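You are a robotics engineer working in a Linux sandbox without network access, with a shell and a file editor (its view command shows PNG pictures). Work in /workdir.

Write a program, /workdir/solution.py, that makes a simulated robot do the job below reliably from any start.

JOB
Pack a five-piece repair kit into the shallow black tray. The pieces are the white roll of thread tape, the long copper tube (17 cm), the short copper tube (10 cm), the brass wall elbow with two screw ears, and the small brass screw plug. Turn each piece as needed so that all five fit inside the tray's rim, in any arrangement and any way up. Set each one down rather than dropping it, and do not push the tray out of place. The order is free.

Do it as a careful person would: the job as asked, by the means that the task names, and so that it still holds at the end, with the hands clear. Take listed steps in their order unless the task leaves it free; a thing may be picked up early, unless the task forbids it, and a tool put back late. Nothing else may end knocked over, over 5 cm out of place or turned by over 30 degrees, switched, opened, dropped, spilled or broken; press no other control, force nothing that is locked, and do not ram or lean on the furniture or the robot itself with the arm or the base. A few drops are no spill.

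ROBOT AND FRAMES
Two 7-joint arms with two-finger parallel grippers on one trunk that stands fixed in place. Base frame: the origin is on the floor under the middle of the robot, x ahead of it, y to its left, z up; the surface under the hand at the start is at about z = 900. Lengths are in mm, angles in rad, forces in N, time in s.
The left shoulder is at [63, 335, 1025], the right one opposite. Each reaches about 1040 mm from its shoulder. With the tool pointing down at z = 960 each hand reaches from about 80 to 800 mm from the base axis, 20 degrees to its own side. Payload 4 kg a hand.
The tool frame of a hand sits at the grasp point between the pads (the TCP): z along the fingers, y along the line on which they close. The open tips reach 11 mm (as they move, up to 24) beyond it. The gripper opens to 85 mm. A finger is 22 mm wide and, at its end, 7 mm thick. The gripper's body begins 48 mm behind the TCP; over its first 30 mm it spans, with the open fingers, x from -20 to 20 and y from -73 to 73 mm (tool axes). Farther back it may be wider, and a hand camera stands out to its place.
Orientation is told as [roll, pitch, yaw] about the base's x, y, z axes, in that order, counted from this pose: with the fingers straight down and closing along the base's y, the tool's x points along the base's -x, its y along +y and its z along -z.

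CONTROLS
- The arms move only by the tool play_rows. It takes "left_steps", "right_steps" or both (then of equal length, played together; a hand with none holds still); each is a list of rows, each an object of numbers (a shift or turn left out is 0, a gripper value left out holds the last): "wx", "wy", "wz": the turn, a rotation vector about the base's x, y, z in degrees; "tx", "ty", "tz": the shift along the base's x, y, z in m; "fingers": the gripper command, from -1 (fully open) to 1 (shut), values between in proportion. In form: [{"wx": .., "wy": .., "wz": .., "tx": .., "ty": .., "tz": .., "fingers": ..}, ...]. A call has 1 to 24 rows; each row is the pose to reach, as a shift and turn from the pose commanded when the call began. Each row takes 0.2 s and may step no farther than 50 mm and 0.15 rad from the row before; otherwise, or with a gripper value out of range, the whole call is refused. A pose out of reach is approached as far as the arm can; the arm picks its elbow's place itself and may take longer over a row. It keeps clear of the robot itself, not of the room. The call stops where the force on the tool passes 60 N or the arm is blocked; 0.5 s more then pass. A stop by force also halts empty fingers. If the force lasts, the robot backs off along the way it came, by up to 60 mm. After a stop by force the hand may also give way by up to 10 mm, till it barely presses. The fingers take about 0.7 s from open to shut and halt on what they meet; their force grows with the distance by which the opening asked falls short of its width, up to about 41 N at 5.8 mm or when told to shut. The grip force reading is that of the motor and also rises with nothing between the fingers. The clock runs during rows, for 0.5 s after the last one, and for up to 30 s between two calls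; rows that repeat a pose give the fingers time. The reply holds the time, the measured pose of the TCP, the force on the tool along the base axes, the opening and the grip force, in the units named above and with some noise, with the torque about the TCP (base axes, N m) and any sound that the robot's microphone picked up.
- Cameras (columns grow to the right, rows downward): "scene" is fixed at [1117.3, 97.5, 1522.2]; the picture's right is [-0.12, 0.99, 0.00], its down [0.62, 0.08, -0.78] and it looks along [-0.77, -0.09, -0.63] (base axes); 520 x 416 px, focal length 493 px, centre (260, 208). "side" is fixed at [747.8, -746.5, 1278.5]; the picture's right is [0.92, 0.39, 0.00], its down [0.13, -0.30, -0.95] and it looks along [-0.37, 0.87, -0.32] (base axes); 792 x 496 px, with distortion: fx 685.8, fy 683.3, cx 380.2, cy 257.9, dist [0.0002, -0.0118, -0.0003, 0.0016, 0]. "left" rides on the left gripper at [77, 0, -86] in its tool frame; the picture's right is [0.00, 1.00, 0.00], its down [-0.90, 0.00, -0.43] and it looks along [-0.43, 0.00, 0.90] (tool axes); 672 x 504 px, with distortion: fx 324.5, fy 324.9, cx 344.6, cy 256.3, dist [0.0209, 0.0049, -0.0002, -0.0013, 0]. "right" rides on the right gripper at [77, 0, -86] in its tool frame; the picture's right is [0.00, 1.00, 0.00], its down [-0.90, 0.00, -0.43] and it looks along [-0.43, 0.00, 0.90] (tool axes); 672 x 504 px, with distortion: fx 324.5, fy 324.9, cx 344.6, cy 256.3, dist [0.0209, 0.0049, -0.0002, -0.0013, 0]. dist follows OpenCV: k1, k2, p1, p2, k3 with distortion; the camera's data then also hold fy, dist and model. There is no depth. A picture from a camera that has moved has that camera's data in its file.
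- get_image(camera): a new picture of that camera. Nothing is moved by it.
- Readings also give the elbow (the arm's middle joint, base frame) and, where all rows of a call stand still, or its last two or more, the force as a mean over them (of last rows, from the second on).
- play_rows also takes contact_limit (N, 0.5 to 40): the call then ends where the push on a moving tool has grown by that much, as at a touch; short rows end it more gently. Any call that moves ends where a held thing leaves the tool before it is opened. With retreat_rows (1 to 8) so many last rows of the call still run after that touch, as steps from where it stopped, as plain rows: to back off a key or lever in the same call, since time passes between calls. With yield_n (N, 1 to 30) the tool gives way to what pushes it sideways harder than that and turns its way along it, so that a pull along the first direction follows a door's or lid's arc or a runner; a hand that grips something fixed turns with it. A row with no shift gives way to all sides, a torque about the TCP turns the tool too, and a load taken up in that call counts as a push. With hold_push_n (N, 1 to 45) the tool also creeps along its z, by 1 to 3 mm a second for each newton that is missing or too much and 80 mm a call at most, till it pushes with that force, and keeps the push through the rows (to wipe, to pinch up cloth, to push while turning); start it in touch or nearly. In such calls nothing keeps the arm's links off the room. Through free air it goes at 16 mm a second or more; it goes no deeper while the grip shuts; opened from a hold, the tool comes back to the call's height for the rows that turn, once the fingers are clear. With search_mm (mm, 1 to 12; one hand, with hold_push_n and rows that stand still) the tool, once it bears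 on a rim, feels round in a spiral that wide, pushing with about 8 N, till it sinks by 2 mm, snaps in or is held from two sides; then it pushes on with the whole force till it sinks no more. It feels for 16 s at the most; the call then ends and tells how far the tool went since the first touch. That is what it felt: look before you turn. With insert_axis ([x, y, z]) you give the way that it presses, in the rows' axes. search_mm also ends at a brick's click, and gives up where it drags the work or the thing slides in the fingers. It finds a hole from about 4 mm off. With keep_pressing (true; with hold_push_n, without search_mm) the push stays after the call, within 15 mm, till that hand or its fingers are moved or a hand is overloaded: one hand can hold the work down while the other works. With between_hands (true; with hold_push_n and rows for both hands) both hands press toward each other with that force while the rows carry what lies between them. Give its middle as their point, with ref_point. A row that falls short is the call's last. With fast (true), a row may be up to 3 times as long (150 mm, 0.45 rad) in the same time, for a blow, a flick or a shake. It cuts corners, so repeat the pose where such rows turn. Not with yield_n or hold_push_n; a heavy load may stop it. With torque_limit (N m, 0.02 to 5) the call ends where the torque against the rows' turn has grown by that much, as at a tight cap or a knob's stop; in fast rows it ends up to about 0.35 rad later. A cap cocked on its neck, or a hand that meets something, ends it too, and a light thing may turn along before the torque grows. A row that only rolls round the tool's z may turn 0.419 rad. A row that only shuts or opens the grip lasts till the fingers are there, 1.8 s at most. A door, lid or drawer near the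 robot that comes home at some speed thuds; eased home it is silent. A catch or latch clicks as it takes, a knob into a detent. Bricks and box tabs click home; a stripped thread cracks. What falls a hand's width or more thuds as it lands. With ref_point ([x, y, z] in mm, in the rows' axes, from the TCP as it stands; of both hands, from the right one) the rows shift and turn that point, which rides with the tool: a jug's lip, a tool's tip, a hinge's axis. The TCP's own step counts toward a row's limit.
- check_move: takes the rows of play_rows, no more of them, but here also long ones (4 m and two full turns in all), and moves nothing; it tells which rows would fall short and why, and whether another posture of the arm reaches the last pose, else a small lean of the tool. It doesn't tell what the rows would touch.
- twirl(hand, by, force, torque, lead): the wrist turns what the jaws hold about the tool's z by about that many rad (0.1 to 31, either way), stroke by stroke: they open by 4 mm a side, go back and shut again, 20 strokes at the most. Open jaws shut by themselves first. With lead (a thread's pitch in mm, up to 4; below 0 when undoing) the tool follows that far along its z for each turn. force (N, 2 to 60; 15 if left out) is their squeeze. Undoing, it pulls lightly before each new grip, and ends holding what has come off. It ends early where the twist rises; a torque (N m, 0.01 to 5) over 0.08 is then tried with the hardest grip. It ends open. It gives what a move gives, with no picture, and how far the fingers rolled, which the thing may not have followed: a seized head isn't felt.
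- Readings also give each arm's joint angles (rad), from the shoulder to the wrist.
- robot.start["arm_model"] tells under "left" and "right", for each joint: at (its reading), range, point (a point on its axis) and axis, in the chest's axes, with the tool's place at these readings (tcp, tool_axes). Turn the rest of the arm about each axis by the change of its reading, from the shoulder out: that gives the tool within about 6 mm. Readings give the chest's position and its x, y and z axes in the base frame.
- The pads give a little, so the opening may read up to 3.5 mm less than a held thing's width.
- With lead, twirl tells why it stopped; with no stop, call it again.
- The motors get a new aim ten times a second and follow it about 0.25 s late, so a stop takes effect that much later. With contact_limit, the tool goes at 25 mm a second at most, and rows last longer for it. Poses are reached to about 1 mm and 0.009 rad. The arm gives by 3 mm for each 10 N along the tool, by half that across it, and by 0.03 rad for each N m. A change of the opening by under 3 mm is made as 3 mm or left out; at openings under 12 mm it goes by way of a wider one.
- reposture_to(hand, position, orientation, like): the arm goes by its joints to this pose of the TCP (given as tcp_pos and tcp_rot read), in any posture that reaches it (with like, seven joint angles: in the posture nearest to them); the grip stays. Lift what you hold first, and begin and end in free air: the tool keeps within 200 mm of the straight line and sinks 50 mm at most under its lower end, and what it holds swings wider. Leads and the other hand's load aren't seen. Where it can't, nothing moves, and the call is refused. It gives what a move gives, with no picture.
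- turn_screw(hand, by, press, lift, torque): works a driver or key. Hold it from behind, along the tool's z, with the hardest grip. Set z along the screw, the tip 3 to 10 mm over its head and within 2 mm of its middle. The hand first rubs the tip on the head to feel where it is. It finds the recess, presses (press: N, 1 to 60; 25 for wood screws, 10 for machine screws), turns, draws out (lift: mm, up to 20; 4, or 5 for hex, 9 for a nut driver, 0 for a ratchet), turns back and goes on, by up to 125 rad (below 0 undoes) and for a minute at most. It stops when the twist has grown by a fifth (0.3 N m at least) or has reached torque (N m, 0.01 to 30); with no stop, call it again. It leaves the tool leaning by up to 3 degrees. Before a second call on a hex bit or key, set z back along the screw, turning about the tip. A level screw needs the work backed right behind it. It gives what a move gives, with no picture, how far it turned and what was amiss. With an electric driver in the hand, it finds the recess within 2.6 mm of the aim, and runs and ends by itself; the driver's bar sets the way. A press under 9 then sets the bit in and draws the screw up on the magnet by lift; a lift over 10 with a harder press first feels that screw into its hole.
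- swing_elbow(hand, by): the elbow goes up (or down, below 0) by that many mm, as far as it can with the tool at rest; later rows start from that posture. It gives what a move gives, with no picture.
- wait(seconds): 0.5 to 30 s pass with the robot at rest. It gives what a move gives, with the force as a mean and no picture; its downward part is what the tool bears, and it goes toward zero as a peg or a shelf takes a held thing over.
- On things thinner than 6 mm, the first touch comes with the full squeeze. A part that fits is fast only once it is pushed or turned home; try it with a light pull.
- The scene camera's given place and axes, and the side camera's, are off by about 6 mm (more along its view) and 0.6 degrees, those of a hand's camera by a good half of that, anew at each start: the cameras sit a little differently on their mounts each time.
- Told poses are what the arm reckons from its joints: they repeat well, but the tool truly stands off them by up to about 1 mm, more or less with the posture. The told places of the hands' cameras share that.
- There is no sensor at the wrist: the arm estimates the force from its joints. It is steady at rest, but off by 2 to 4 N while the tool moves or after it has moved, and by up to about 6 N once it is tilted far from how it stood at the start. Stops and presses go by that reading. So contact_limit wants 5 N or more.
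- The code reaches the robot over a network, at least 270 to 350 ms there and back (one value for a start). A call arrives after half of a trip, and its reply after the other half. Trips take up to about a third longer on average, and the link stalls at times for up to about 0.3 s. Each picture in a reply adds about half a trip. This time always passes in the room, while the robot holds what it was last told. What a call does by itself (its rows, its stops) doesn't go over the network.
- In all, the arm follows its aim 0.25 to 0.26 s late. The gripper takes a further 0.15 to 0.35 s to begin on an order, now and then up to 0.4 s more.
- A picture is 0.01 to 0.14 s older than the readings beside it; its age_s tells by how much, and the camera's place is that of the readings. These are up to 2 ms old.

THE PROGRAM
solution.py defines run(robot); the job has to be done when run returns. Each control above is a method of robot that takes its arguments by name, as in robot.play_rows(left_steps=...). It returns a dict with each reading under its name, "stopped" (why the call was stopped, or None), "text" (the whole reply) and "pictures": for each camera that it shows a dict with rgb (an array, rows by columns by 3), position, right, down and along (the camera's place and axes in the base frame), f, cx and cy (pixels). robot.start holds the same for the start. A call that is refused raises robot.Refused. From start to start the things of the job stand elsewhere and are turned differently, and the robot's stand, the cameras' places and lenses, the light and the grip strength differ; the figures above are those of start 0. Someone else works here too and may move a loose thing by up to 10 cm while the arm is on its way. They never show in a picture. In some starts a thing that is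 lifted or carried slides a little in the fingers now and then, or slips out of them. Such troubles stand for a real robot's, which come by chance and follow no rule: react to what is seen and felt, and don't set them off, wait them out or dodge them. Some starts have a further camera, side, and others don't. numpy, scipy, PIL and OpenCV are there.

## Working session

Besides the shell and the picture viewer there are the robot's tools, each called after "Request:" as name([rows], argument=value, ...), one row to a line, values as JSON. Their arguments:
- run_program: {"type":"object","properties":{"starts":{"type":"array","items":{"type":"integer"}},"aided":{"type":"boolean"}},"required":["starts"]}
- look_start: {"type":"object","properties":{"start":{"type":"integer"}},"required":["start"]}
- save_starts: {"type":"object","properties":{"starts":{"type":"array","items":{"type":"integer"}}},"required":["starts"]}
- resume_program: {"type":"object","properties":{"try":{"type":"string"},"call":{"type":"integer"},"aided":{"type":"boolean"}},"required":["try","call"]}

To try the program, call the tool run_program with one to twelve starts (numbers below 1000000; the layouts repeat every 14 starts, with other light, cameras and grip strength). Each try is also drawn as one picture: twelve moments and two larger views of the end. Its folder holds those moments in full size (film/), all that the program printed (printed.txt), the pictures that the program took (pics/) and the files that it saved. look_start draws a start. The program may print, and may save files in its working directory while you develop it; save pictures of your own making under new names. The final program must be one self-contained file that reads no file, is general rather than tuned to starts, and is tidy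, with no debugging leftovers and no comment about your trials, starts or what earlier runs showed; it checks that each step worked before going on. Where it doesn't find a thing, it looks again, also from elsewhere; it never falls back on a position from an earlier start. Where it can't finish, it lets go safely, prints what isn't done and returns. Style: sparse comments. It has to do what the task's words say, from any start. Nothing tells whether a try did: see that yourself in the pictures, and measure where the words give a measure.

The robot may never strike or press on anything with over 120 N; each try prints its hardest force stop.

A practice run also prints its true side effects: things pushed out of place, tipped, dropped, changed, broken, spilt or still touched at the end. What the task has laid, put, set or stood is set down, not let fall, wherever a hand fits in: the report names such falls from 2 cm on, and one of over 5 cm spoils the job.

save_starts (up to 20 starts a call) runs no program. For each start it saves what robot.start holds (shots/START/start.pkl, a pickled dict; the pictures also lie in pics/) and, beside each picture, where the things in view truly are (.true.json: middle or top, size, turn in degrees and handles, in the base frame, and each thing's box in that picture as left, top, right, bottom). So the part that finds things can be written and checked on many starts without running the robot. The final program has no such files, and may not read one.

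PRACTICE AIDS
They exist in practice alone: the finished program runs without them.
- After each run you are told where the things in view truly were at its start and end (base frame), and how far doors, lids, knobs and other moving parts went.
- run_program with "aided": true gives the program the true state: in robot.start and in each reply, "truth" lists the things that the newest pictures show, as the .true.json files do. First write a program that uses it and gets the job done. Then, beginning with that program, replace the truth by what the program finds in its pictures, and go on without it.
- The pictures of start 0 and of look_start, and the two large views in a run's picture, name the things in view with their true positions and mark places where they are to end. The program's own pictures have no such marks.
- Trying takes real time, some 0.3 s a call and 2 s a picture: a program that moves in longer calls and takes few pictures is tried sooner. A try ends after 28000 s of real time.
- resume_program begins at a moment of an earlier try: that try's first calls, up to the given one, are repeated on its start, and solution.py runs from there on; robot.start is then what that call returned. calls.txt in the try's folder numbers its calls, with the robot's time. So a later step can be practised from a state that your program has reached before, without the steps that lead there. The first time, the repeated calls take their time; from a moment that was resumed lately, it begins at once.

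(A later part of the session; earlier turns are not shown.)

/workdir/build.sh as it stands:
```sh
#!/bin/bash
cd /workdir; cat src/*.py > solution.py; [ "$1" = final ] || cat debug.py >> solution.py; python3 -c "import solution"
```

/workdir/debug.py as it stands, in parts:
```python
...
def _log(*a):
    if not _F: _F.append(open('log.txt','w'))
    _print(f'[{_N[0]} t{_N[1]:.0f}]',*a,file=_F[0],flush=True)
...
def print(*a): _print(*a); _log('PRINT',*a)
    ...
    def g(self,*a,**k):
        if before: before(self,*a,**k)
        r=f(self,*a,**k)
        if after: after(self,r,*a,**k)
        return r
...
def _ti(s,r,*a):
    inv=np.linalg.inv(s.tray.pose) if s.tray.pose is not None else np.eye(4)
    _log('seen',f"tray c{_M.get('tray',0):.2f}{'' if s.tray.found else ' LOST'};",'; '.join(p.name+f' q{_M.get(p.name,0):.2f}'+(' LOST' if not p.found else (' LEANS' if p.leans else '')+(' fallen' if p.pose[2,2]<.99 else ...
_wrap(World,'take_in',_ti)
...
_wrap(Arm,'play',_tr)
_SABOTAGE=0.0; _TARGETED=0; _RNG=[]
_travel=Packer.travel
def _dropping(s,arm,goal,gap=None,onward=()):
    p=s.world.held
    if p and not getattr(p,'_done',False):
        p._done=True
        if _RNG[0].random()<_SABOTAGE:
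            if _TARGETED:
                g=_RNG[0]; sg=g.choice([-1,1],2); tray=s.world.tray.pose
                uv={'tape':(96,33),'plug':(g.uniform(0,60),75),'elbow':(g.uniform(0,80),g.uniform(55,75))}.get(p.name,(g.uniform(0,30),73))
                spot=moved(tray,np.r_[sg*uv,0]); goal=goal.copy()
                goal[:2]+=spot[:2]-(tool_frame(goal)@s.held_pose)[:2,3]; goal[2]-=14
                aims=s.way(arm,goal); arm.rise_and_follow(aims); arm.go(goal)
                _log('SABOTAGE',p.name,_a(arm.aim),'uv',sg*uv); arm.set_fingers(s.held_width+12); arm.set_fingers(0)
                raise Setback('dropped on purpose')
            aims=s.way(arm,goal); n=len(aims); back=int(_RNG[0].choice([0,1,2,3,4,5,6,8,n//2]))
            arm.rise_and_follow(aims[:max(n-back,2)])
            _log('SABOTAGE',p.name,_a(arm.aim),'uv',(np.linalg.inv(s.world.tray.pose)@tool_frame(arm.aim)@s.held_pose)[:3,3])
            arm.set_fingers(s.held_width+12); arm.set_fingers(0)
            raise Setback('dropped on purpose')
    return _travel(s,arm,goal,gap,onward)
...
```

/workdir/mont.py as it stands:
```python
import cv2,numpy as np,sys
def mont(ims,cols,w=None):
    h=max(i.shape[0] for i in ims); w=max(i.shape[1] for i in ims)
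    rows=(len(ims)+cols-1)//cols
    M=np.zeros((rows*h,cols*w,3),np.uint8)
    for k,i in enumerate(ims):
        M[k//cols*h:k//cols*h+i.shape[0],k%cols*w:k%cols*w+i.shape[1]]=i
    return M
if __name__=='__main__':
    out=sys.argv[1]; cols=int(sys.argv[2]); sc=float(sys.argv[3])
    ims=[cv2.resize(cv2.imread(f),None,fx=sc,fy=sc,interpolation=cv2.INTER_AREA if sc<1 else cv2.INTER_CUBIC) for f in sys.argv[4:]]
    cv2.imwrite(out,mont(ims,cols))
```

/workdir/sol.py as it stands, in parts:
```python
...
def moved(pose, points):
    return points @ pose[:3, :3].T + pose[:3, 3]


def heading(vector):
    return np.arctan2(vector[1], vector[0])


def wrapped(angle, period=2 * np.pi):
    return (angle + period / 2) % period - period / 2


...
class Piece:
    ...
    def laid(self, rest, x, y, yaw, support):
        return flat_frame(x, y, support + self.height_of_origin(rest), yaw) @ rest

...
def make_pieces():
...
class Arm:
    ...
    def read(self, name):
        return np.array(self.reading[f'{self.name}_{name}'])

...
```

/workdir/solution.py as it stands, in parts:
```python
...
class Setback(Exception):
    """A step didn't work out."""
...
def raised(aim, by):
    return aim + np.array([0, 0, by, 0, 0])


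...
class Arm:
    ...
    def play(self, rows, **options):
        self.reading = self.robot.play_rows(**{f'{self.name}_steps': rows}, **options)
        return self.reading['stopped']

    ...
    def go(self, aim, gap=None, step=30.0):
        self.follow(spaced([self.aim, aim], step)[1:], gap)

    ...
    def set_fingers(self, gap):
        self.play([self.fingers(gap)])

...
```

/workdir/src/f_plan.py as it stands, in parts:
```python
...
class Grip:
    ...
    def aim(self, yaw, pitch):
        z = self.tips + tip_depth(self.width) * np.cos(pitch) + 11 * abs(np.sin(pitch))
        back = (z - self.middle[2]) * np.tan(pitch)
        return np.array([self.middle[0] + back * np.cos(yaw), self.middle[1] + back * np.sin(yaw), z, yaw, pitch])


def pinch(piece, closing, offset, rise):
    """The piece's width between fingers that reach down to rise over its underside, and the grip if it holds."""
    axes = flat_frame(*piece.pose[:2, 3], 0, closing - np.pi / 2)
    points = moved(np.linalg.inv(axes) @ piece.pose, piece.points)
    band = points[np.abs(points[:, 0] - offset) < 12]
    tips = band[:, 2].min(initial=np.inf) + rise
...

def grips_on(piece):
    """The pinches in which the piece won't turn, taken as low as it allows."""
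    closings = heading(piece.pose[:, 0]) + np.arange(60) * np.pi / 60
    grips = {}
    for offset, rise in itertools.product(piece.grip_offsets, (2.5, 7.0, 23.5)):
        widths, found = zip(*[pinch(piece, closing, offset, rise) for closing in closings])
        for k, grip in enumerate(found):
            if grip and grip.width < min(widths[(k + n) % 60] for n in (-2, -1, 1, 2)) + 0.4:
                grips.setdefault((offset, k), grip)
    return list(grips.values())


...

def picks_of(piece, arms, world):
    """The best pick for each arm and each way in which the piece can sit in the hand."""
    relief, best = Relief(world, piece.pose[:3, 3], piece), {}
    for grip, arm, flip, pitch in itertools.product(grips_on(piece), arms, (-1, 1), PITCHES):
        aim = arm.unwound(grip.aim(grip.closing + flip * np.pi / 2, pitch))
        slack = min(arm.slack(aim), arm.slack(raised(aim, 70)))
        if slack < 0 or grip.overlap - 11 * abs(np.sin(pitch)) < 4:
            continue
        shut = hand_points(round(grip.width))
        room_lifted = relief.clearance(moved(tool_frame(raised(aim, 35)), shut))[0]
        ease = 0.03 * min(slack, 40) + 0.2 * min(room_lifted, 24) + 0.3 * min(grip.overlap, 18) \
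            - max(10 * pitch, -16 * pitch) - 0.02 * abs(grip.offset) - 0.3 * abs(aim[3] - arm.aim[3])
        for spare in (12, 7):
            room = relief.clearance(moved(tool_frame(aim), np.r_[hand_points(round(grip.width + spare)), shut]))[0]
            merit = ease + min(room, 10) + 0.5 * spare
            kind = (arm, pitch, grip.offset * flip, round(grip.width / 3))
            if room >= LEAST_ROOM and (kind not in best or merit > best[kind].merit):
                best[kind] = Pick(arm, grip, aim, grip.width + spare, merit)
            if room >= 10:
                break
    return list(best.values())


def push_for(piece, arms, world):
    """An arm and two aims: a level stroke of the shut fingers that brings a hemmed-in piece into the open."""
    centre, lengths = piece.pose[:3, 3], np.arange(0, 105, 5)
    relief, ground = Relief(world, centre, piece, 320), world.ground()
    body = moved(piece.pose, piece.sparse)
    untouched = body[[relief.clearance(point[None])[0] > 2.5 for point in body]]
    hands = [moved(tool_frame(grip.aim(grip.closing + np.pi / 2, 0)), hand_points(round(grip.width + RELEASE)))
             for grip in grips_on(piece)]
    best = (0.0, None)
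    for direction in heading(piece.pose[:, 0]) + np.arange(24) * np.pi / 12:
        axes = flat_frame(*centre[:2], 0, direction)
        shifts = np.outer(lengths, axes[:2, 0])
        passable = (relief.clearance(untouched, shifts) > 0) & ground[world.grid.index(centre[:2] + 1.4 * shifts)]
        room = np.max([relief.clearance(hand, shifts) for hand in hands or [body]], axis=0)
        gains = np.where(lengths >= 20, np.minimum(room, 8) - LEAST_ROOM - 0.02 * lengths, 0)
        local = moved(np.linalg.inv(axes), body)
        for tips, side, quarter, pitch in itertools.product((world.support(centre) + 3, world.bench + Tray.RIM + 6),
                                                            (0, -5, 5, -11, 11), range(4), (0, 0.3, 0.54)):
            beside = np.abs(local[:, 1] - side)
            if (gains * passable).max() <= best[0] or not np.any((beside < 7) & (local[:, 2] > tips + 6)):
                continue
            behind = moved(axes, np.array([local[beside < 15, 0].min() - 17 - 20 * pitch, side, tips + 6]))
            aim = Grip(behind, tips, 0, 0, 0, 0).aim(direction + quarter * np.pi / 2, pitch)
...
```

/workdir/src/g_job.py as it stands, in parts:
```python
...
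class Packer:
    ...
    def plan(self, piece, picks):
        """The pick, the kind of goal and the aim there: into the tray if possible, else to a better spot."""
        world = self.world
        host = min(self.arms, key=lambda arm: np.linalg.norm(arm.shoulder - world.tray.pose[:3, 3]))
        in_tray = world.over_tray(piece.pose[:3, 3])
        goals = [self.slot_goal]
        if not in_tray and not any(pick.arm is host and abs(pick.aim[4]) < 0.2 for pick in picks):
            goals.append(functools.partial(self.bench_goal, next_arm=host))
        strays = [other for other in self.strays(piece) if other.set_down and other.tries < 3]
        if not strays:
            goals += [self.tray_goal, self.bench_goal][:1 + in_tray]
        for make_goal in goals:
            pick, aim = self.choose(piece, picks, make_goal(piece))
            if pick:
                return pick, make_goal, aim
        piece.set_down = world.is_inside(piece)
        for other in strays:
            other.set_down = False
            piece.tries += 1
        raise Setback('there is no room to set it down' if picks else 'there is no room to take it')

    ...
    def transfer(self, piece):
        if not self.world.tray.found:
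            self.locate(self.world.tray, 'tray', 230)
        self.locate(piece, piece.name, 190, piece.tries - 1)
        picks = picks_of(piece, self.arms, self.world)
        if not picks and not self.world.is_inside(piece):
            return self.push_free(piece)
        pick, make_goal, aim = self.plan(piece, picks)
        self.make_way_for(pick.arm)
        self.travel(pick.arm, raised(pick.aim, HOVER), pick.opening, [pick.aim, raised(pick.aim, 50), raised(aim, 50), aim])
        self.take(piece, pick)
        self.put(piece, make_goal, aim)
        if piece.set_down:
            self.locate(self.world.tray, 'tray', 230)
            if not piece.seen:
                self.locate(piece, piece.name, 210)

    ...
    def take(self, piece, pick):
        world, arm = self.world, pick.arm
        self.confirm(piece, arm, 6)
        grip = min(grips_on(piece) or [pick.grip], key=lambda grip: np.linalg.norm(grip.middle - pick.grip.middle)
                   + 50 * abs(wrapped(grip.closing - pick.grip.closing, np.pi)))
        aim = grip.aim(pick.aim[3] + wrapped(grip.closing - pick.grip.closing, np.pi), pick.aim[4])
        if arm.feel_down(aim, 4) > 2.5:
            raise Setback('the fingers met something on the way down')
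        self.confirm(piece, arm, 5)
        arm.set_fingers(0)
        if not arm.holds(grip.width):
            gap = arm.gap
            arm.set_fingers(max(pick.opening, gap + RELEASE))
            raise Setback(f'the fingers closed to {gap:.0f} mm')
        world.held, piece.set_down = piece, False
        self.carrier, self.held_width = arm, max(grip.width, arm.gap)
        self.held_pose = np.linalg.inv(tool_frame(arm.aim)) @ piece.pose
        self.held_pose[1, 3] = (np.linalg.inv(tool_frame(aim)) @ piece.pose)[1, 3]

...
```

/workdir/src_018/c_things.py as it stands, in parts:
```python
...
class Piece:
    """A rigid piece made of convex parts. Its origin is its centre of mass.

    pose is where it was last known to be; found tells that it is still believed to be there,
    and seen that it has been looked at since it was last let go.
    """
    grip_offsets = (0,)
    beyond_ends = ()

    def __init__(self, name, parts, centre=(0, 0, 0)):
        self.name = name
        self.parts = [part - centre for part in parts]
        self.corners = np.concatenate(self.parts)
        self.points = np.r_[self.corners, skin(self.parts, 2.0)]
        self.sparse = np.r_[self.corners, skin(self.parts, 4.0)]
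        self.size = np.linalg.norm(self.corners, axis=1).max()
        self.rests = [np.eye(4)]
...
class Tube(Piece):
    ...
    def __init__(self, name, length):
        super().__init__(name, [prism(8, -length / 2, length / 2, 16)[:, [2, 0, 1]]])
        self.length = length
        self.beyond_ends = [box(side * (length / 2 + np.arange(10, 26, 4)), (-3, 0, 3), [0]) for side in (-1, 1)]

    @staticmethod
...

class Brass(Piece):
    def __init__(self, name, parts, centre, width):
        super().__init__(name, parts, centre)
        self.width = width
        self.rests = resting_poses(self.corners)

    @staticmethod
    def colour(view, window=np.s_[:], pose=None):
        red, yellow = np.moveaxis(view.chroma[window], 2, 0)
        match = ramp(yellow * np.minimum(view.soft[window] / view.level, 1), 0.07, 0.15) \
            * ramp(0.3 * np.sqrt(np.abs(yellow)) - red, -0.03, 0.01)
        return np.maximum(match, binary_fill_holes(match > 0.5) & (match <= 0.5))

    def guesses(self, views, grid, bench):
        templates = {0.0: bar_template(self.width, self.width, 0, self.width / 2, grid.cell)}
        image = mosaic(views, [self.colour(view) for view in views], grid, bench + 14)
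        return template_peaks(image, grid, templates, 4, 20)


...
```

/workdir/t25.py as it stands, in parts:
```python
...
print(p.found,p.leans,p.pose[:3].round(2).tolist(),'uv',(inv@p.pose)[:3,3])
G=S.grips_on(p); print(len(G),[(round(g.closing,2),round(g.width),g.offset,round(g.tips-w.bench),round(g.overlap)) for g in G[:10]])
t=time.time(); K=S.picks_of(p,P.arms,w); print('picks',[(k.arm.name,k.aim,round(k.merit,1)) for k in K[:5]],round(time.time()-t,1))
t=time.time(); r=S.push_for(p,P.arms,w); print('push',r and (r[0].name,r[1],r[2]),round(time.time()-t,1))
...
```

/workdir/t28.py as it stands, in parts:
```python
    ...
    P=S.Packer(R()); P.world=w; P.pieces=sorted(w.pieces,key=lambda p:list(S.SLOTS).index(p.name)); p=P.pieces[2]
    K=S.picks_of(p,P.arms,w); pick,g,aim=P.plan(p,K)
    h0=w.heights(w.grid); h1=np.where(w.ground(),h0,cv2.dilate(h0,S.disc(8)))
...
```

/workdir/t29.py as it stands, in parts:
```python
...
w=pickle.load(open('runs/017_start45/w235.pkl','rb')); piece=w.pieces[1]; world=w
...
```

```bash
cd /workdir; cat > ed.py <<'E'
def sub(f,a,b):
    f='/workdir/src/'+f; s=open(f).read(); assert s.count(a)==1,(f,s.count(a),a); open(f,'w').write(s.replace(a,b))
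E
python3 - <<'E'
from ed import sub
sub('c_things.py','''    grip_offsets = (0,)
    beyond_ends = ()
''','''    grip_offsets, spare_offsets = (0,), (-5, 5)
    beyond_ends = ()
''')
sub('c_things.py','''        self.length = length
''','''        self.length = length
        self.spare_offsets = [side * reach for reach in range(length // 2 - 10, 35, -15) for side in (-1, 1)]
''')
sub('f_plan.py','''def grips_on(piece):
    """The pinches in which the piece won't turn, taken as low as it allows."""''','''def grips_on(piece, offsets):
    """The pinches, so far off its middle, in which the piece won't turn, taken as low as it allows."""''')
sub('f_plan.py','itertools.product(piece.grip_offsets, (2.5, 7.0, 23.5))','itertools.product(offsets, (2.5, 7.0, 23.5))')
sub('f_plan.py','def picks_of(piece, arms, world):','def picks_of(piece, offsets, arms, world):')
sub('f_plan.py','itertools.product(grips_on(piece), arms','itertools.product(grips_on(piece, offsets), arms')
sub('f_plan.py','''             for grip in grips_on(piece)]''','''             for grip in grips_on(piece, [*piece.grip_offsets, *piece.spare_offsets])]''')
sub('f_plan.py','LEAST_ROOM - 0.02 * lengths','LEAST_ROOM - 0.01 * lengths')
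sub('g_job.py','''        picks = picks_of(piece, self.arms, self.world)
''','''        picks = picks_of(piece, piece.grip_offsets, self.arms, self.world) \\
            or picks_of(piece, piece.spare_offsets, self.arms, self.world)
''')
sub('g_job.py','''        if not in_tray and not any(pick.arm is host and abs(pick.aim[4]) < 0.2 for pick in picks):
''','''        handy = any(pick.arm is host and abs(pick.aim[4]) < 0.2 and pick.grip.offset in piece.grip_offsets
                    for pick in picks)
        if not in_tray and not handy:
''')
sub('g_job.py','''        grip = min(grips_on(piece) or [pick.grip], key=lambda grip: np.linalg.norm(grip.middle - pick.grip.middle)
                   + 50 * abs(wrapped(grip.closing - pick.grip.closing, np.pi)))
        aim = grip.aim(pick.aim[3] + wrapped(grip.closing - pick.grip.closing, np.pi), pick.aim[4])
''','''        planned = pick.grip
        grip = min(grips_on(piece, {planned.offset, -planned.offset}) or [planned], key=planned.distance_to)
        aim = grip.aim(pick.aim[3] + planned.turn_to(grip), pick.aim[4])
''')
sub('f_plan.py','''        return np.array([self.middle[0] + back * np.cos(yaw), self.middle[1] + back * np.sin(yaw), z, yaw, pitch])
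''','''        return np.array([self.middle[0] + back * np.cos(yaw), self.middle[1] + back * np.sin(yaw), z, yaw, pitch])

    def turn_to(self, other):
        return wrapped(other.closing - self.closing, np.pi)

    def distance_to(self, other):
        return np.linalg.norm(other.middle - self.middle) + 50 * abs(self.turn_to(other))
''')
E
sed -i 's/G=S.grips_on(p)/G=S.grips_on(p,p.grip_offsets)/; s/K=S.picks_of(p,P.arms,w)/K=S.picks_of(p,p.grip_offsets,P.arms,w) or S.picks_of(p,p.spare_offsets,P.arms,w)/; s/k.arm.name,k.aim,round/k.arm.name,k.aim,k.grip.offset,round/' t25.py; sed -i 's/S.picks_of(p,P.arms,w)/S.picks_of(p,p.grip_offsets,P.arms,w)/' t26.py t28.py
python3 t25.py 017_start45 235 'short tube'; cp pics/m1.png pics/a1.png; python3 t25.py 017_start43 80 elbow; cp pics/m1.png pics/a2.png; python3 t25.py 017_start43 123 plug; cp pics/m1.png pics/a3.png; python3 t25.py 017_start43 135 plug; cp pics/m1.png pics/a4.png;  python3 t25.py 017_start44 194 'short tube'; cp pics/m1.png pics/a5.png; python3 t25.py 017_start44 237 'long tube'; cp pics/m1.png pics/a6.png
python3 -c "
import cv2,numpy as np
I=[cv2.resize(cv2.imread(f'pics/a{k}.png'),None,fx=.6,fy=.6,interpolation=3) for k in range(1,7)]
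cv2.imwrite('pics/m1.png',np.vstack([np.hstack(I[k:k+2]) for k in (0,2,4)]))"
```

```text
True False [[-0.36, -0.93, 0.0, 503.8], [0.93, -0.36, 0.0, -95.13], [0.0, 0.0, 1.0, 908.8]] uv [  8.39 -72.79   8.  ]
3 [(np.float64(3.5), 16, 0, 3, 9), (np.float64(3.5), 16, -25, 3, 9), (np.float64(3.5), 16, 25, 3, 9)]
picks [] 0.3
push None 1.6
True False [[-0.05, -0.25, 0.97, 623.27], [0.99, 0.08, 0.07, -204.32], [-0.09, 0.97, 0.24, 915.36]] uv [-15.56 -97.22  15.21]
0 []
picks [] 0.3
push ('right', array([ 608.41, -158.38,  927.39,   -2.83,    0.  ]), array([ 616.1 , -182.16,  927.39,   -2.83,    0.  ])) 0.9
True False [[0.92, -0.39, 0.0, 452.31], [0.39, 0.92, 0.0, -243.05], [0.0, 0.0, 1.0, 911.55]] uv [-52.87  74.06  11.4 ]
60 [(np.float64(0.4), 19, 0, 2, 12), (np.float64(0.45), 19, 0, 2, 12), (np.float64(0.5), 19, 0, 2, 12), (np.float64(0.56), 19, 0, 2, 12), (np.float64(0.61), 19, 0, 2, 12), (np.float64(0.66), 19, 0, 2, 12), (np.float64(0.71), 19, 0, 2, 12), (np.float64(0.76), 19, 0, 2, 12), (np.float64(0.82), 19, 0, 2, 12), (np.float64(0.87), 19, 0, 2, 13)]
picks [('left', array([ 434.63, -243.62,  929.21,    3.17,    0.54]), -5, np.float64(14.0)), ('right', array([ 435.15, -240.89,  929.2 ,   -3.27,    0.54]), -5, np.float64(10.2)), ('left', array([ 437.78, -243.52,  929.39,    3.17,    0.42]), -5, np.float64(14.0)), ('right', array([ 437.78, -243.52,  929.39,   -3.11,    0.42]), -5, np.float64(13.9)), ('left', array([ 440.77, -243.42,  929.18,    0.03,   -0.3 ]), -5, np.float64(12.8))] 2.3
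push ('right', array([ 445.02, -270.8 ,  927.39,   -4.58,    0.  ]), array([ 439.58, -231.18,  927.39,   -4.58,    0.  ])) 6.5
True False [[0.52, -0.85, 0.0, 454.03], [0.85, 0.52, 0.0, -184.57], [0.0, 0.0, 1.0, 911.55]] uv [ 5.6  71.85 11.4 ]
60 [(np.float64(1.02), 19, 0, 2, 12), (np.float64(1.08), 19, 0, 2, 12), (np.float64(1.13), 19, 0, 2, 12), (np.float64(1.18), 19, 0, 2, 12), (np.float64(1.23), 19, 0, 2, 12), (np.float64(1.29), 19, 0, 2, 12), (np.float64(1.34), 19, 0, 2, 12), (np.float64(1.39), 19, 0, 2, 12), (np.float64(1.44), 19, 0, 2, 12), (np.float64(1.5), 19, 0, 2, 13)]
picks [('left', array([ 436.74, -184.17,  929.2 ,    3.12,    0.54]), -5, np.float64(11.4)), ('right', array([ 436.74, -184.17,  929.2 ,   -3.16,    0.54]), -5, np.float64(10.8))] 2.8
push None 6.1
True False [[-0.16, -0.99, 0.0, 359.02], [0.99, -0.16, 0.0, 26.17], [0.0, 0.0, 1.0, 909.21]] uv [25.04 73.51  8.  ]
3 [(np.float64(3.3), 16, 0, 2, 9), (np.float64(3.3), 16, -25, 2, 9), (np.float64(3.3), 16, 25, 2, 9)]
picks [] 0.3
push None 0.5
True False [[-0.07, -1.0, 0.0, 643.56], [1.0, -0.07, 0.0, 51.33], [0.0, 0.0, 1.0, 909.21]] uv [   3.48 -211.32    8.  ]
3 [(np.float64(3.21), 16, 0, 3, 9), (np.float64(3.21), 16, -25, 3, 9), (np.float64(3.21), 16, 25, 3, 9)]
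picks [] 0.4
push None 1.5
```

View /workdir/pics/m1.png

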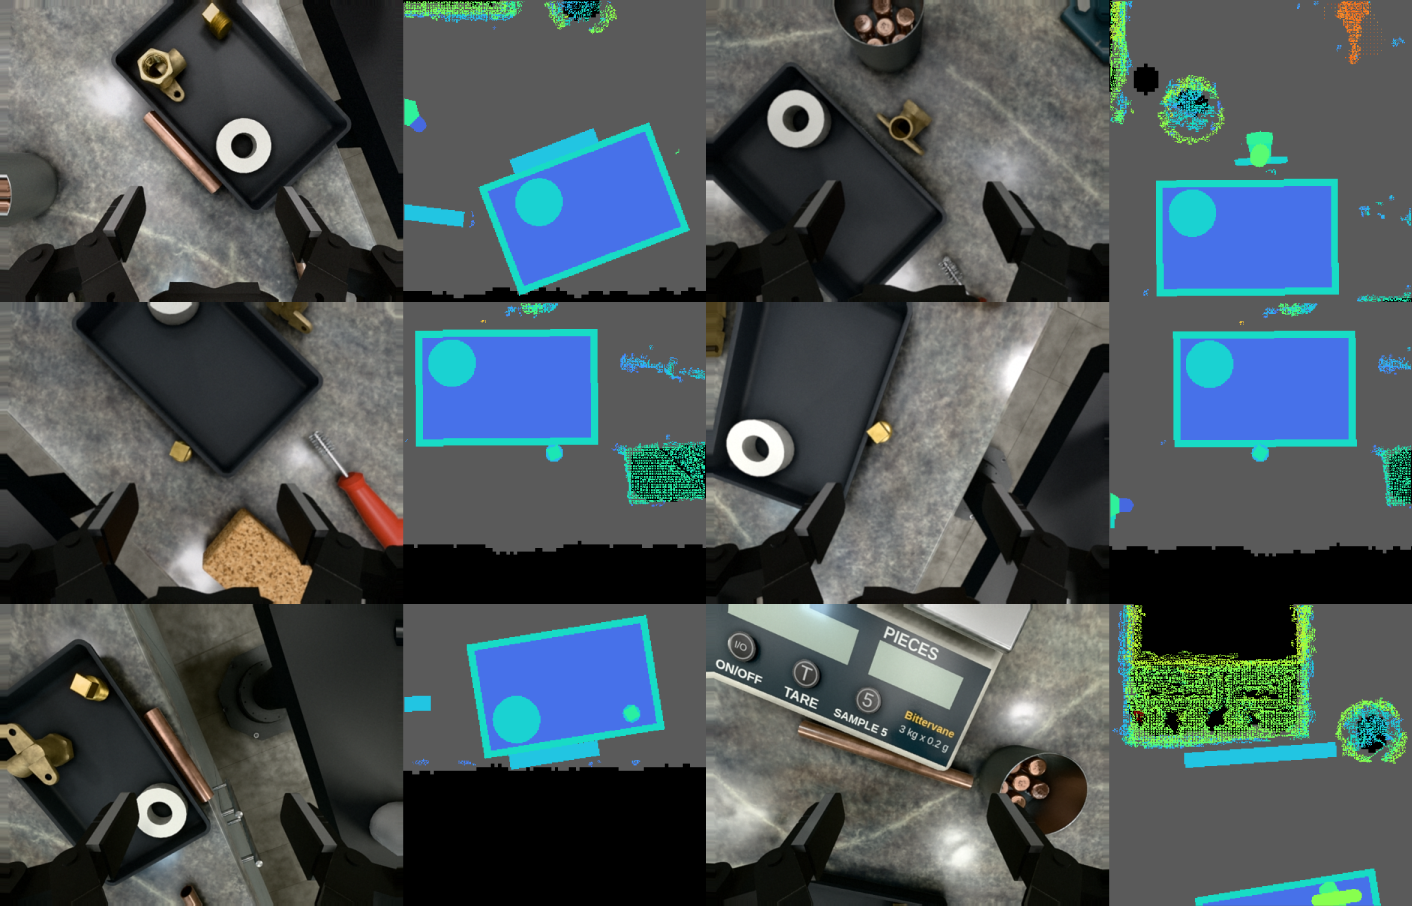

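```bash
cd /workdir; cat > t30.py <<'E'
from off import *
import matplotlib; 
P=S.make_pieces(); ims=[]
for p in P[3:]:
  for k,r in enumerate(p.rests):
    p.pose=p.laid(r,0,0,0,0); h=p.pose[2,3]; top=S.moved(p.pose,p.corners)[:,2].max()
    print(p.name,k,'down',(-r[2,:3]).round(2),'h',round(h,1),'top',round(top))
    for offs in ((0,),(-5,5),(-10,10),(-15,15)):
        G=S.grips_on(p,offs); print('    ',offs,len(G),[(int(np.degrees(g.closing-S.heading(p.pose[:,0]))+.5),g.offset,round(g.width),round(g.tips),round(g.overlap)) for g in G[:8]])
E
sed -i '/matplotlib/d' t30.py; python3 t30.py
```

```text
elbow 0 down [-0. -0. -1.] h 14.0 top 32
     (0,) 12 [(0, 0, 28, 7, 24), (27, 0, 32, 24, 8), (30, 0, 32, 24, 8), (33, 0, 32, 24, 8), (60, 0, 28, 24, 8), (87, 0, 32, 24, 8), (90, 0, 32, 24, 8), (93, 0, 32, 24, 8)]
     (-5, 5) 17 [(0, -5, 28, 7, 24), (150, -5, 32, 7, 24), (153, -5, 32, 7, 24), (60, -5, 28, 24, 8), (90, -5, 32, 24, 8), (93, -5, 32, 24, 8), (120, -5, 28, 24, 8), (147, -5, 32, 24, 8)]
     (-10, 10) 1 [(0, 10, 28, 7, 24)]
     (-15, 15) 0 []
elbow 1 down [ 0.09 -0.97 -0.24] h 15.2 top 40
     (0,) 0 []
     (-5, 5) 1 [(144, -5, 54, 2, 10)]
     (-10, 10) 11 [(144, -10, 54, 2, 10), (168, -10, 30, 2, 10), (171, -10, 29, 2, 21), (174, -10, 29, 2, 19), (177, -10, 29, 2, 17), (0, -10, 21, 24, 6), (0, 10, 29, 2, 14), (3, 10, 29, 2, 13)]
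     (-15, 15) 6 [(168, -15, 29, 2, 21), (171, -15, 29, 2, 21), (174, -15, 29, 2, 19), (177, -15, 29, 2, 17), (0, 15, 29, 2, 14), (3, 15, 29, 2, 13)]
elbow 2 down [ 0. -0.  1.] h 17.5 top 32
     (0,) 1 [(0, 0, 59, 2, 29)]
     (-5, 5) 3 [(0, -5, 59, 2, 29), (93, -5, 37, 23, 6), (87, 5, 37, 23, 6)]
     (-10, 10) 0 []
     (-15, 15) 0 []
elbow 3 down [0.79 0.52 0.33] h 19.6 top 50
     (0,) 0 []
     (-5, 5) 0 []
     (-10, 10) 0 []
     (-15, 15) 2 [(18, -15, 30, 2, 17), (21, -15, 30, 2, 15)]
elbow 4 down [-0.79  0.52  0.33] h 19.6 top 50
     (0,) 0 []
     (-5, 5) 0 []
     (-10, 10) 0 []
     (-15, 15) 2 [(159, 15, 30, 2, 15), (162, 15, 30, 2, 16)]
elbow 5 down [-0.36  0.63  0.69] h 20.5 top 45
     (0,) 0 []
     (-5, 5) 2 [(30, -5, 54, 2, 19), (33, -5, 54, 2, 18)]
     (-10, 10) 2 [(30, -10, 54, 2, 19), (33, -10, 54, 2, 18)]
     (-15, 15) 1 [(174, 15, 32, 2, 9)]
elbow 6 down [0.36 0.63 0.69] h 20.5 top 45
     (0,) 0 []
     (-5, 5) 2 [(147, 5, 54, 3, 19), (150, 5, 54, 3, 19)]
     (-10, 10) 2 [(147, 10, 54, 3, 19), (150, 10, 54, 3, 19)]
     (-15, 15) 0 []
elbow 7 down [-0.87  0.    0.49] h 20.7 top 53
     (0,) 1 [(102, 0, 39, 3, 25)]
     (-5, 5) 0 []
     (-10, 10) 0 []
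     (-15, 15) 0 []
elbow 8 down [ 0.87 -0.    0.49] h 20.7 top 53
     (0,) 1 [(78, 0, 39, 3, 25)]
     (-5, 5) 0 []
     (-10, 10) 0 []
     (-15, 15) 1 [(72, -15, 32, 3, 11)]
elbow 9 down [-0.  1. -0.] h 23.5 top 42
     (0,) 3 [(36, 0, 54, 2, 26), (90, 0, 32, 2, 31), (144, 0, 54, 2, 27)]
     (-5, 5) 4 [(36, -5, 54, 2, 26), (90, -5, 32, 2, 31), (90, 5, 32, 2, 31), (144, 5, 54, 2, 27)]
     (-10, 10) 10 [(0, -10, 28, 3, 32), (3, -10, 28, 3, 32), (9, -10, 28, 3, 31), (36, -10, 54, 2, 26), (90, -10, 32, 2, 31), (90, 10, 32, 2, 31), (144, 10, 54, 2, 27), (171, 10, 28, 3, 32)]
     (-15, 15) 9 [(0, -15, 28, 3, 32), (3, -15, 28, 3, 32), (9, -15, 28, 3, 31), (12, -15, 29, 3, 31), (90, -15, 32, 2, 31), (90, 15, 32, 2, 31), (171, 15, 28, 3, 32), (174, 15, 28, 3, 32)]
elbow 10 down [ 0.6   0.69 -0.4 ] h 24.1 top 47
     (0,) 0 []
     (-5, 5) 0 []
     (-10, 10) 0 []
     (-15, 15) 1 [(162, 15, 32, 24, 6)]
elbow 11 down [-0.6   0.69 -0.4 ] h 24.1 top 47
     (0,) 2 [(87, 0, 40, 2, 20), (156, 0, 54, 2, 30)]
     (-5, 5) 1 [(156, 5, 54, 2, 30)]
     (-10, 10) 0 []
     (-15, 15) 1 [(18, -15, 32, 24, 9)]
plug 0 down [-0. -0. -1.] h 11.4 top 26
     (0,) 60 [(0, 0, 19, 2, 12), (3, 0, 19, 2, 12), (6, 0, 19, 2, 12), (9, 0, 19, 2, 12), (12, 0, 19, 2, 12), (15, 0, 19, 2, 12), (18, 0, 19, 2, 12), (21, 0, 19, 2, 12)]
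     (-5, 5) 120 [(0, -5, 19, 2, 12), (3, -5, 19, 2, 12), (6, -5, 19, 2, 12), (9, -5, 19, 2, 12), (12, -5, 19, 2, 12), (15, -5, 19, 2, 12), (18, -5, 19, 2, 12), (21, -5, 19, 2, 12)]
     (-10, 10) 0 []
     (-15, 15) 0 []
plug 1 down [ 0.13 -0.99 -0.  ] h 9.4 top 19
     (0,) 8 [(0, 0, 19, 2, 11), (54, 0, 31, 2, 8), (57, 0, 31, 2, 11), (60, 0, 31, 2, 13), (90, 0, 26, 2, 14), (120, 0, 31, 2, 13), (123, 0, 31, 2, 13), (126, 0, 31, 2, 11)]
     (-5, 5) 9 [(0, -5, 19, 2, 11), (90, -5, 26, 2, 14), (120, -5, 31, 2, 13), (123, -5, 31, 2, 13), (126, -5, 31, 2, 11), (54, 5, 31, 2, 8), (57, 5, 31, 2, 11), (60, 5, 31, 2, 13)]
     (-10, 10) 1 [(0, -10, 19, 2, 11)]
     (-15, 15) 1 [(0, 15, 15, 5, 5)]
plug 2 down [-0.38 -0.92 -0.  ] h 9.4 top 19
     (0,) 6 [(0, 0, 19, 2, 11), (54, 0, 32, 2, 11), (57, 0, 32, 2, 11), (90, 0, 26, 2, 15), (123, 0, 32, 2, 6), (126, 0, 32, 2, 6)]
     (-5, 5) 7 [(0, -5, 19, 2, 11), (90, -5, 26, 2, 15), (123, -5, 32, 2, 6), (126, -5, 32, 2, 6), (54, 5, 32, 2, 11), (57, 5, 32, 2, 11), (90, 5, 26, 2, 15)]
     (-10, 10) 1 [(0, -10, 19, 2, 11)]
     (-15, 15) 0 []
plug 3 down [ 0.79 -0.61 -0.  ] h 9.4 top 19
     (0,) 8 [(0, 0, 19, 2, 11), (51, 0, 32, 2, 8), (54, 0, 32, 2, 9), (57, 0, 32, 2, 9), (90, 0, 26, 2, 16), (123, 0, 32, 2, 7), (126, 0, 32, 2, 7), (129, 0, 32, 2, 6)]
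     (-5, 5) 12 [(0, -5, 19, 2, 11), (57, -5, 32, 2, 9), (90, -5, 26, 2, 16), (123, -5, 32, 2, 7), (126, -5, 32, 2, 7), (129, -5, 32, 2, 6), (0, 5, 19, 2, 11), (51, 5, 32, 2, 8)]
     (-10, 10) 2 [(0, -10, 19, 2, 11), (0, 10, 19, 2, 11)]
     (-15, 15) 1 [(0, 15, 18, 3, 8)]
plug 4 down [-0.99  0.13  0.  ] h 9.4 top 19
     (0,) 8 [(0, 0, 19, 2, 11), (54, 0, 31, 2, 11), (57, 0, 31, 2, 12), (60, 0, 31, 2, 12), (90, 0, 26, 2, 16), (120, 0, 31, 2, 12), (123, 0, 31, 2, 12), (126, 0, 31, 2, 8)]
     (-5, 5) 11 [(54, -5, 31, 2, 11), (57, -5, 31, 2, 12), (60, -5, 31, 2, 12), (90, -5, 26, 2, 16), (126, -5, 31, 2, 8), (0, 5, 19, 2, 11), (54, 5, 31, 2, 11), (90, 5, 26, 2, 16)]
     (-10, 10) 1 [(0, 10, 19, 2, 11)]
     (-15, 15) 1 [(0, -15, 15, 5, 5)]
plug 5 down [-0.13  0.99  0.  ] h 9.4 top 19
     (0,) 8 [(0, 0, 19, 2, 11), (54, 0, 31, 2, 8), (57, 0, 31, 2, 12), (60, 0, 31, 2, 12), (90, 0, 26, 2, 16), (120, 0, 31, 2, 12), (123, 0, 31, 2, 12), (126, 0, 31, 2, 11)]
     (-5, 5) 11 [(54, -5, 31, 2, 8), (57, -5, 31, 2, 12), (60, -5, 31, 2, 12), (90, -5, 26, 2, 16), (126, -5, 31, 2, 11), (0, 5, 19, 2, 11), (54, 5, 31, 2, 8), (90, 5, 26, 2, 16)]
     (-10, 10) 1 [(0, 10, 19, 2, 11)]
     (-15, 15) 1 [(0, -15, 15, 5, 6)]
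plug 6 down [-0.92 -0.38 -0.  ] h 9.4 top 19
     (0,) 6 [(0, 0, 19, 2, 11), (54, 0, 32, 2, 6), (57, 0, 32, 2, 6), (90, 0, 26, 2, 15), (123, 0, 32, 2, 11), (126, 0, 32, 2, 11)]
     (-5, 5) 7 [(0, -5, 19, 2, 11), (90, -5, 26, 2, 15), (123, -5, 32, 2, 11), (126, -5, 32, 2, 11), (54, 5, 32, 2, 6), (57, 5, 32, 2, 6), (90, 5, 26, 2, 15)]
     (-10, 10) 1 [(0, -10, 19, 2, 11)]
     (-15, 15) 0 []
plug 7 down [-0.61  0.79  0.  ] h 9.4 top 19
     (0,) 8 [(0, 0, 19, 2, 11), (51, 0, 32, 2, 7), (54, 0, 32, 2, 9), (57, 0, 32, 2, 9), (90, 0, 26, 2, 16), (123, 0, 32, 2, 11), (126, 0, 32, 2, 11), (129, 0, 32, 2, 8)]
     (-5, 5) 14 [(0, -5, 19, 2, 11), (51, -5, 32, 2, 7), (54, -5, 32, 2, 9), (57, -5, 32, 2, 9), (90, -5, 26, 2, 16), (126, -5, 32, 2, 11), (129, -5, 32, 2, 8), (0, 5, 19, 2, 11)]
     (-10, 10) 2 [(0, -10, 19, 2, 11), (0, 10, 19, 2, 11)]
     (-15, 15) 1 [(0, -15, 18, 3, 8)]
plug 8 down [ 0.99 -0.13  0.  ] h 9.4 top 19
     (0,) 8 [(0, 0, 19, 2, 11), (54, 0, 31, 2, 11), (57, 0, 31, 2, 13), (60, 0, 31, 2, 13), (90, 0, 26, 2, 14), (120, 0, 31, 2, 13), (123, 0, 31, 2, 11), (126, 0, 31, 2, 8)]
     (-5, 5) 9 [(0, -5, 19, 2, 11), (90, -5, 26, 2, 14), (120, -5, 31, 2, 13), (123, -5, 31, 2, 11), (126, -5, 31, 2, 8), (54, 5, 31, 2, 11), (57, 5, 31, 2, 13), (60, 5, 31, 2, 13)]
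     (-10, 10) 1 [(0, -10, 19, 2, 11)]
     (-15, 15) 1 [(0, 15, 15, 5, 6)]
plug 9 down [ 0.61  0.79 -0.  ] h 9.4 top 19
     (0,) 8 [(0, 0, 19, 2, 11), (51, 0, 32, 2, 8), (54, 0, 32, 2, 11), (57, 0, 32, 2, 11), (90, 0, 26, 2, 16), (123, 0, 32, 2, 8), (126, 0, 32, 2, 8), (129, 0, 32, 2, 7)]
     (-5, 5) 14 [(0, -5, 19, 2, 11), (51, -5, 32, 2, 8), (54, -5, 32, 2, 11), (57, -5, 32, 2, 11), (90, -5, 26, 2, 16), (126, -5, 32, 2, 8), (129, -5, 32, 2, 7), (0, 5, 19, 2, 11)]
     (-10, 10) 2 [(0, -10, 19, 2, 11), (0, 10, 19, 2, 11)]
     (-15, 15) 1 [(0, -15, 18, 3, 5)]
plug 10 down [0.92 0.38 0.  ] h 9.4 top 19
     (0,) 6 [(0, 0, 19, 2, 11), (54, 0, 32, 2, 8), (57, 0, 32, 2, 8), (90, 0, 26, 2, 16), (123, 0, 32, 2, 11), (126, 0, 32, 2, 11)]
     (-5, 5) 9 [(54, -5, 32, 2, 8), (57, -5, 32, 2, 8), (90, -5, 26, 2, 16), (126, -5, 32, 2, 11), (0, 5, 19, 2, 11), (54, 5, 32, 2, 8), (90, 5, 26, 2, 16), (123, 5, 32, 2, 11)]
     (-10, 10) 2 [(0, 10, 19, 2, 11), (90, 10, 26, 7, 12)]
     (-15, 15) 0 []
plug 11 down [ 0. -0.  1.] h 14.6 top 26
     (0,) 60 [(0, 0, 19, 2, 24), (3, 0, 19, 2, 24), (6, 0, 19, 2, 24), (9, 0, 19, 2, 24), (12, 0, 19, 2, 24), (15, 0, 19, 2, 24), (18, 0, 19, 2, 24), (21, 0, 19, 2, 24)]
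     (-5, 5) 120 [(0, -5, 19, 2, 24), (3, -5, 19, 2, 24), (6, -5, 19, 2, 24), (9, -5, 19, 2, 24), (12, -5, 19, 2, 24), (15, -5, 19, 2, 24), (18, -5, 19, 2, 24), (21, -5, 19, 2, 24)]
     (-10, 10) 0 []
     (-15, 15) 0 []
```

```bash
cd /workdir; python3 - <<'E'
from ed import sub
sub('c_things.py','''class Brass(Piece):
''','''class Brass(Piece):
    spare_offsets = (-5, 5, -10, 10, -15, 15)

''')
sub('f_plan.py','''+ 0.3 * min(grip.overlap, 18) \\
''','''+ 0.3 * min(grip.overlap, 18) - 0.1 * grip.width \\
''')
s=open('debug.py').read()
s=s.replace('''    p=s.world.held
    if p and not getattr(p,'_done',False):
''','''    p=s.world.held
    if _TARGETED==2:
        if p and p.name in ('elbow','plug') and getattr(p,'_n',0)<(3 if p.name=='elbow' else 1) and getattr(p,'_t',-1)!=p.tries:
            p._n=getattr(p,'_n',0)+1; g=_RNG[0]; up=raised(arm.aim,42); arm.go(up,step=15.0)
            a=g.uniform(0,2*np.pi); m=g.uniform(40,55); w=np.array([np.cos(a),np.sin(a)])*m
            arm.play([dict(wx=float(w[0]*k/8),wy=float(w[1]*k/8)) for k in range(1,9)])
            _log('SABOTAGE',p.name,w); arm.set_fingers(s.held_width+25)
            arm.play([dict(tz=0.01*k) for k in range(1,5)])
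            arm.play([dict(wx=float(-w[0]*k/8),wy=float(-w[1]*k/8)) for k in range(1,9)]); arm.set_fingers(0)
            p.tries=min(p.tries,1)
            raise Setback('dropped on purpose')
    elif p and not getattr(p,'_done',False):
''')
s=s.replace('''(' fallen' if p.pose[2,2]<.99 else '')''','''(f' fallen{np.argmax([r[2,:3]@p.pose[2,:3] for r in p.rests])}' if p.pose[2,2]<.99 else '')''')
open('debug.py','w').write(s)
E
./build.sh; sed -i 's/^_SABOTAGE=0.0; _TARGETED=0/_SABOTAGE=0.5; _TARGETED=2/' solution.py; grep -n '^_SABOTAGE' solution.py
```

```text
1673:_SABOTAGE=0.5; _TARGETED=2; _RNG=[]
```

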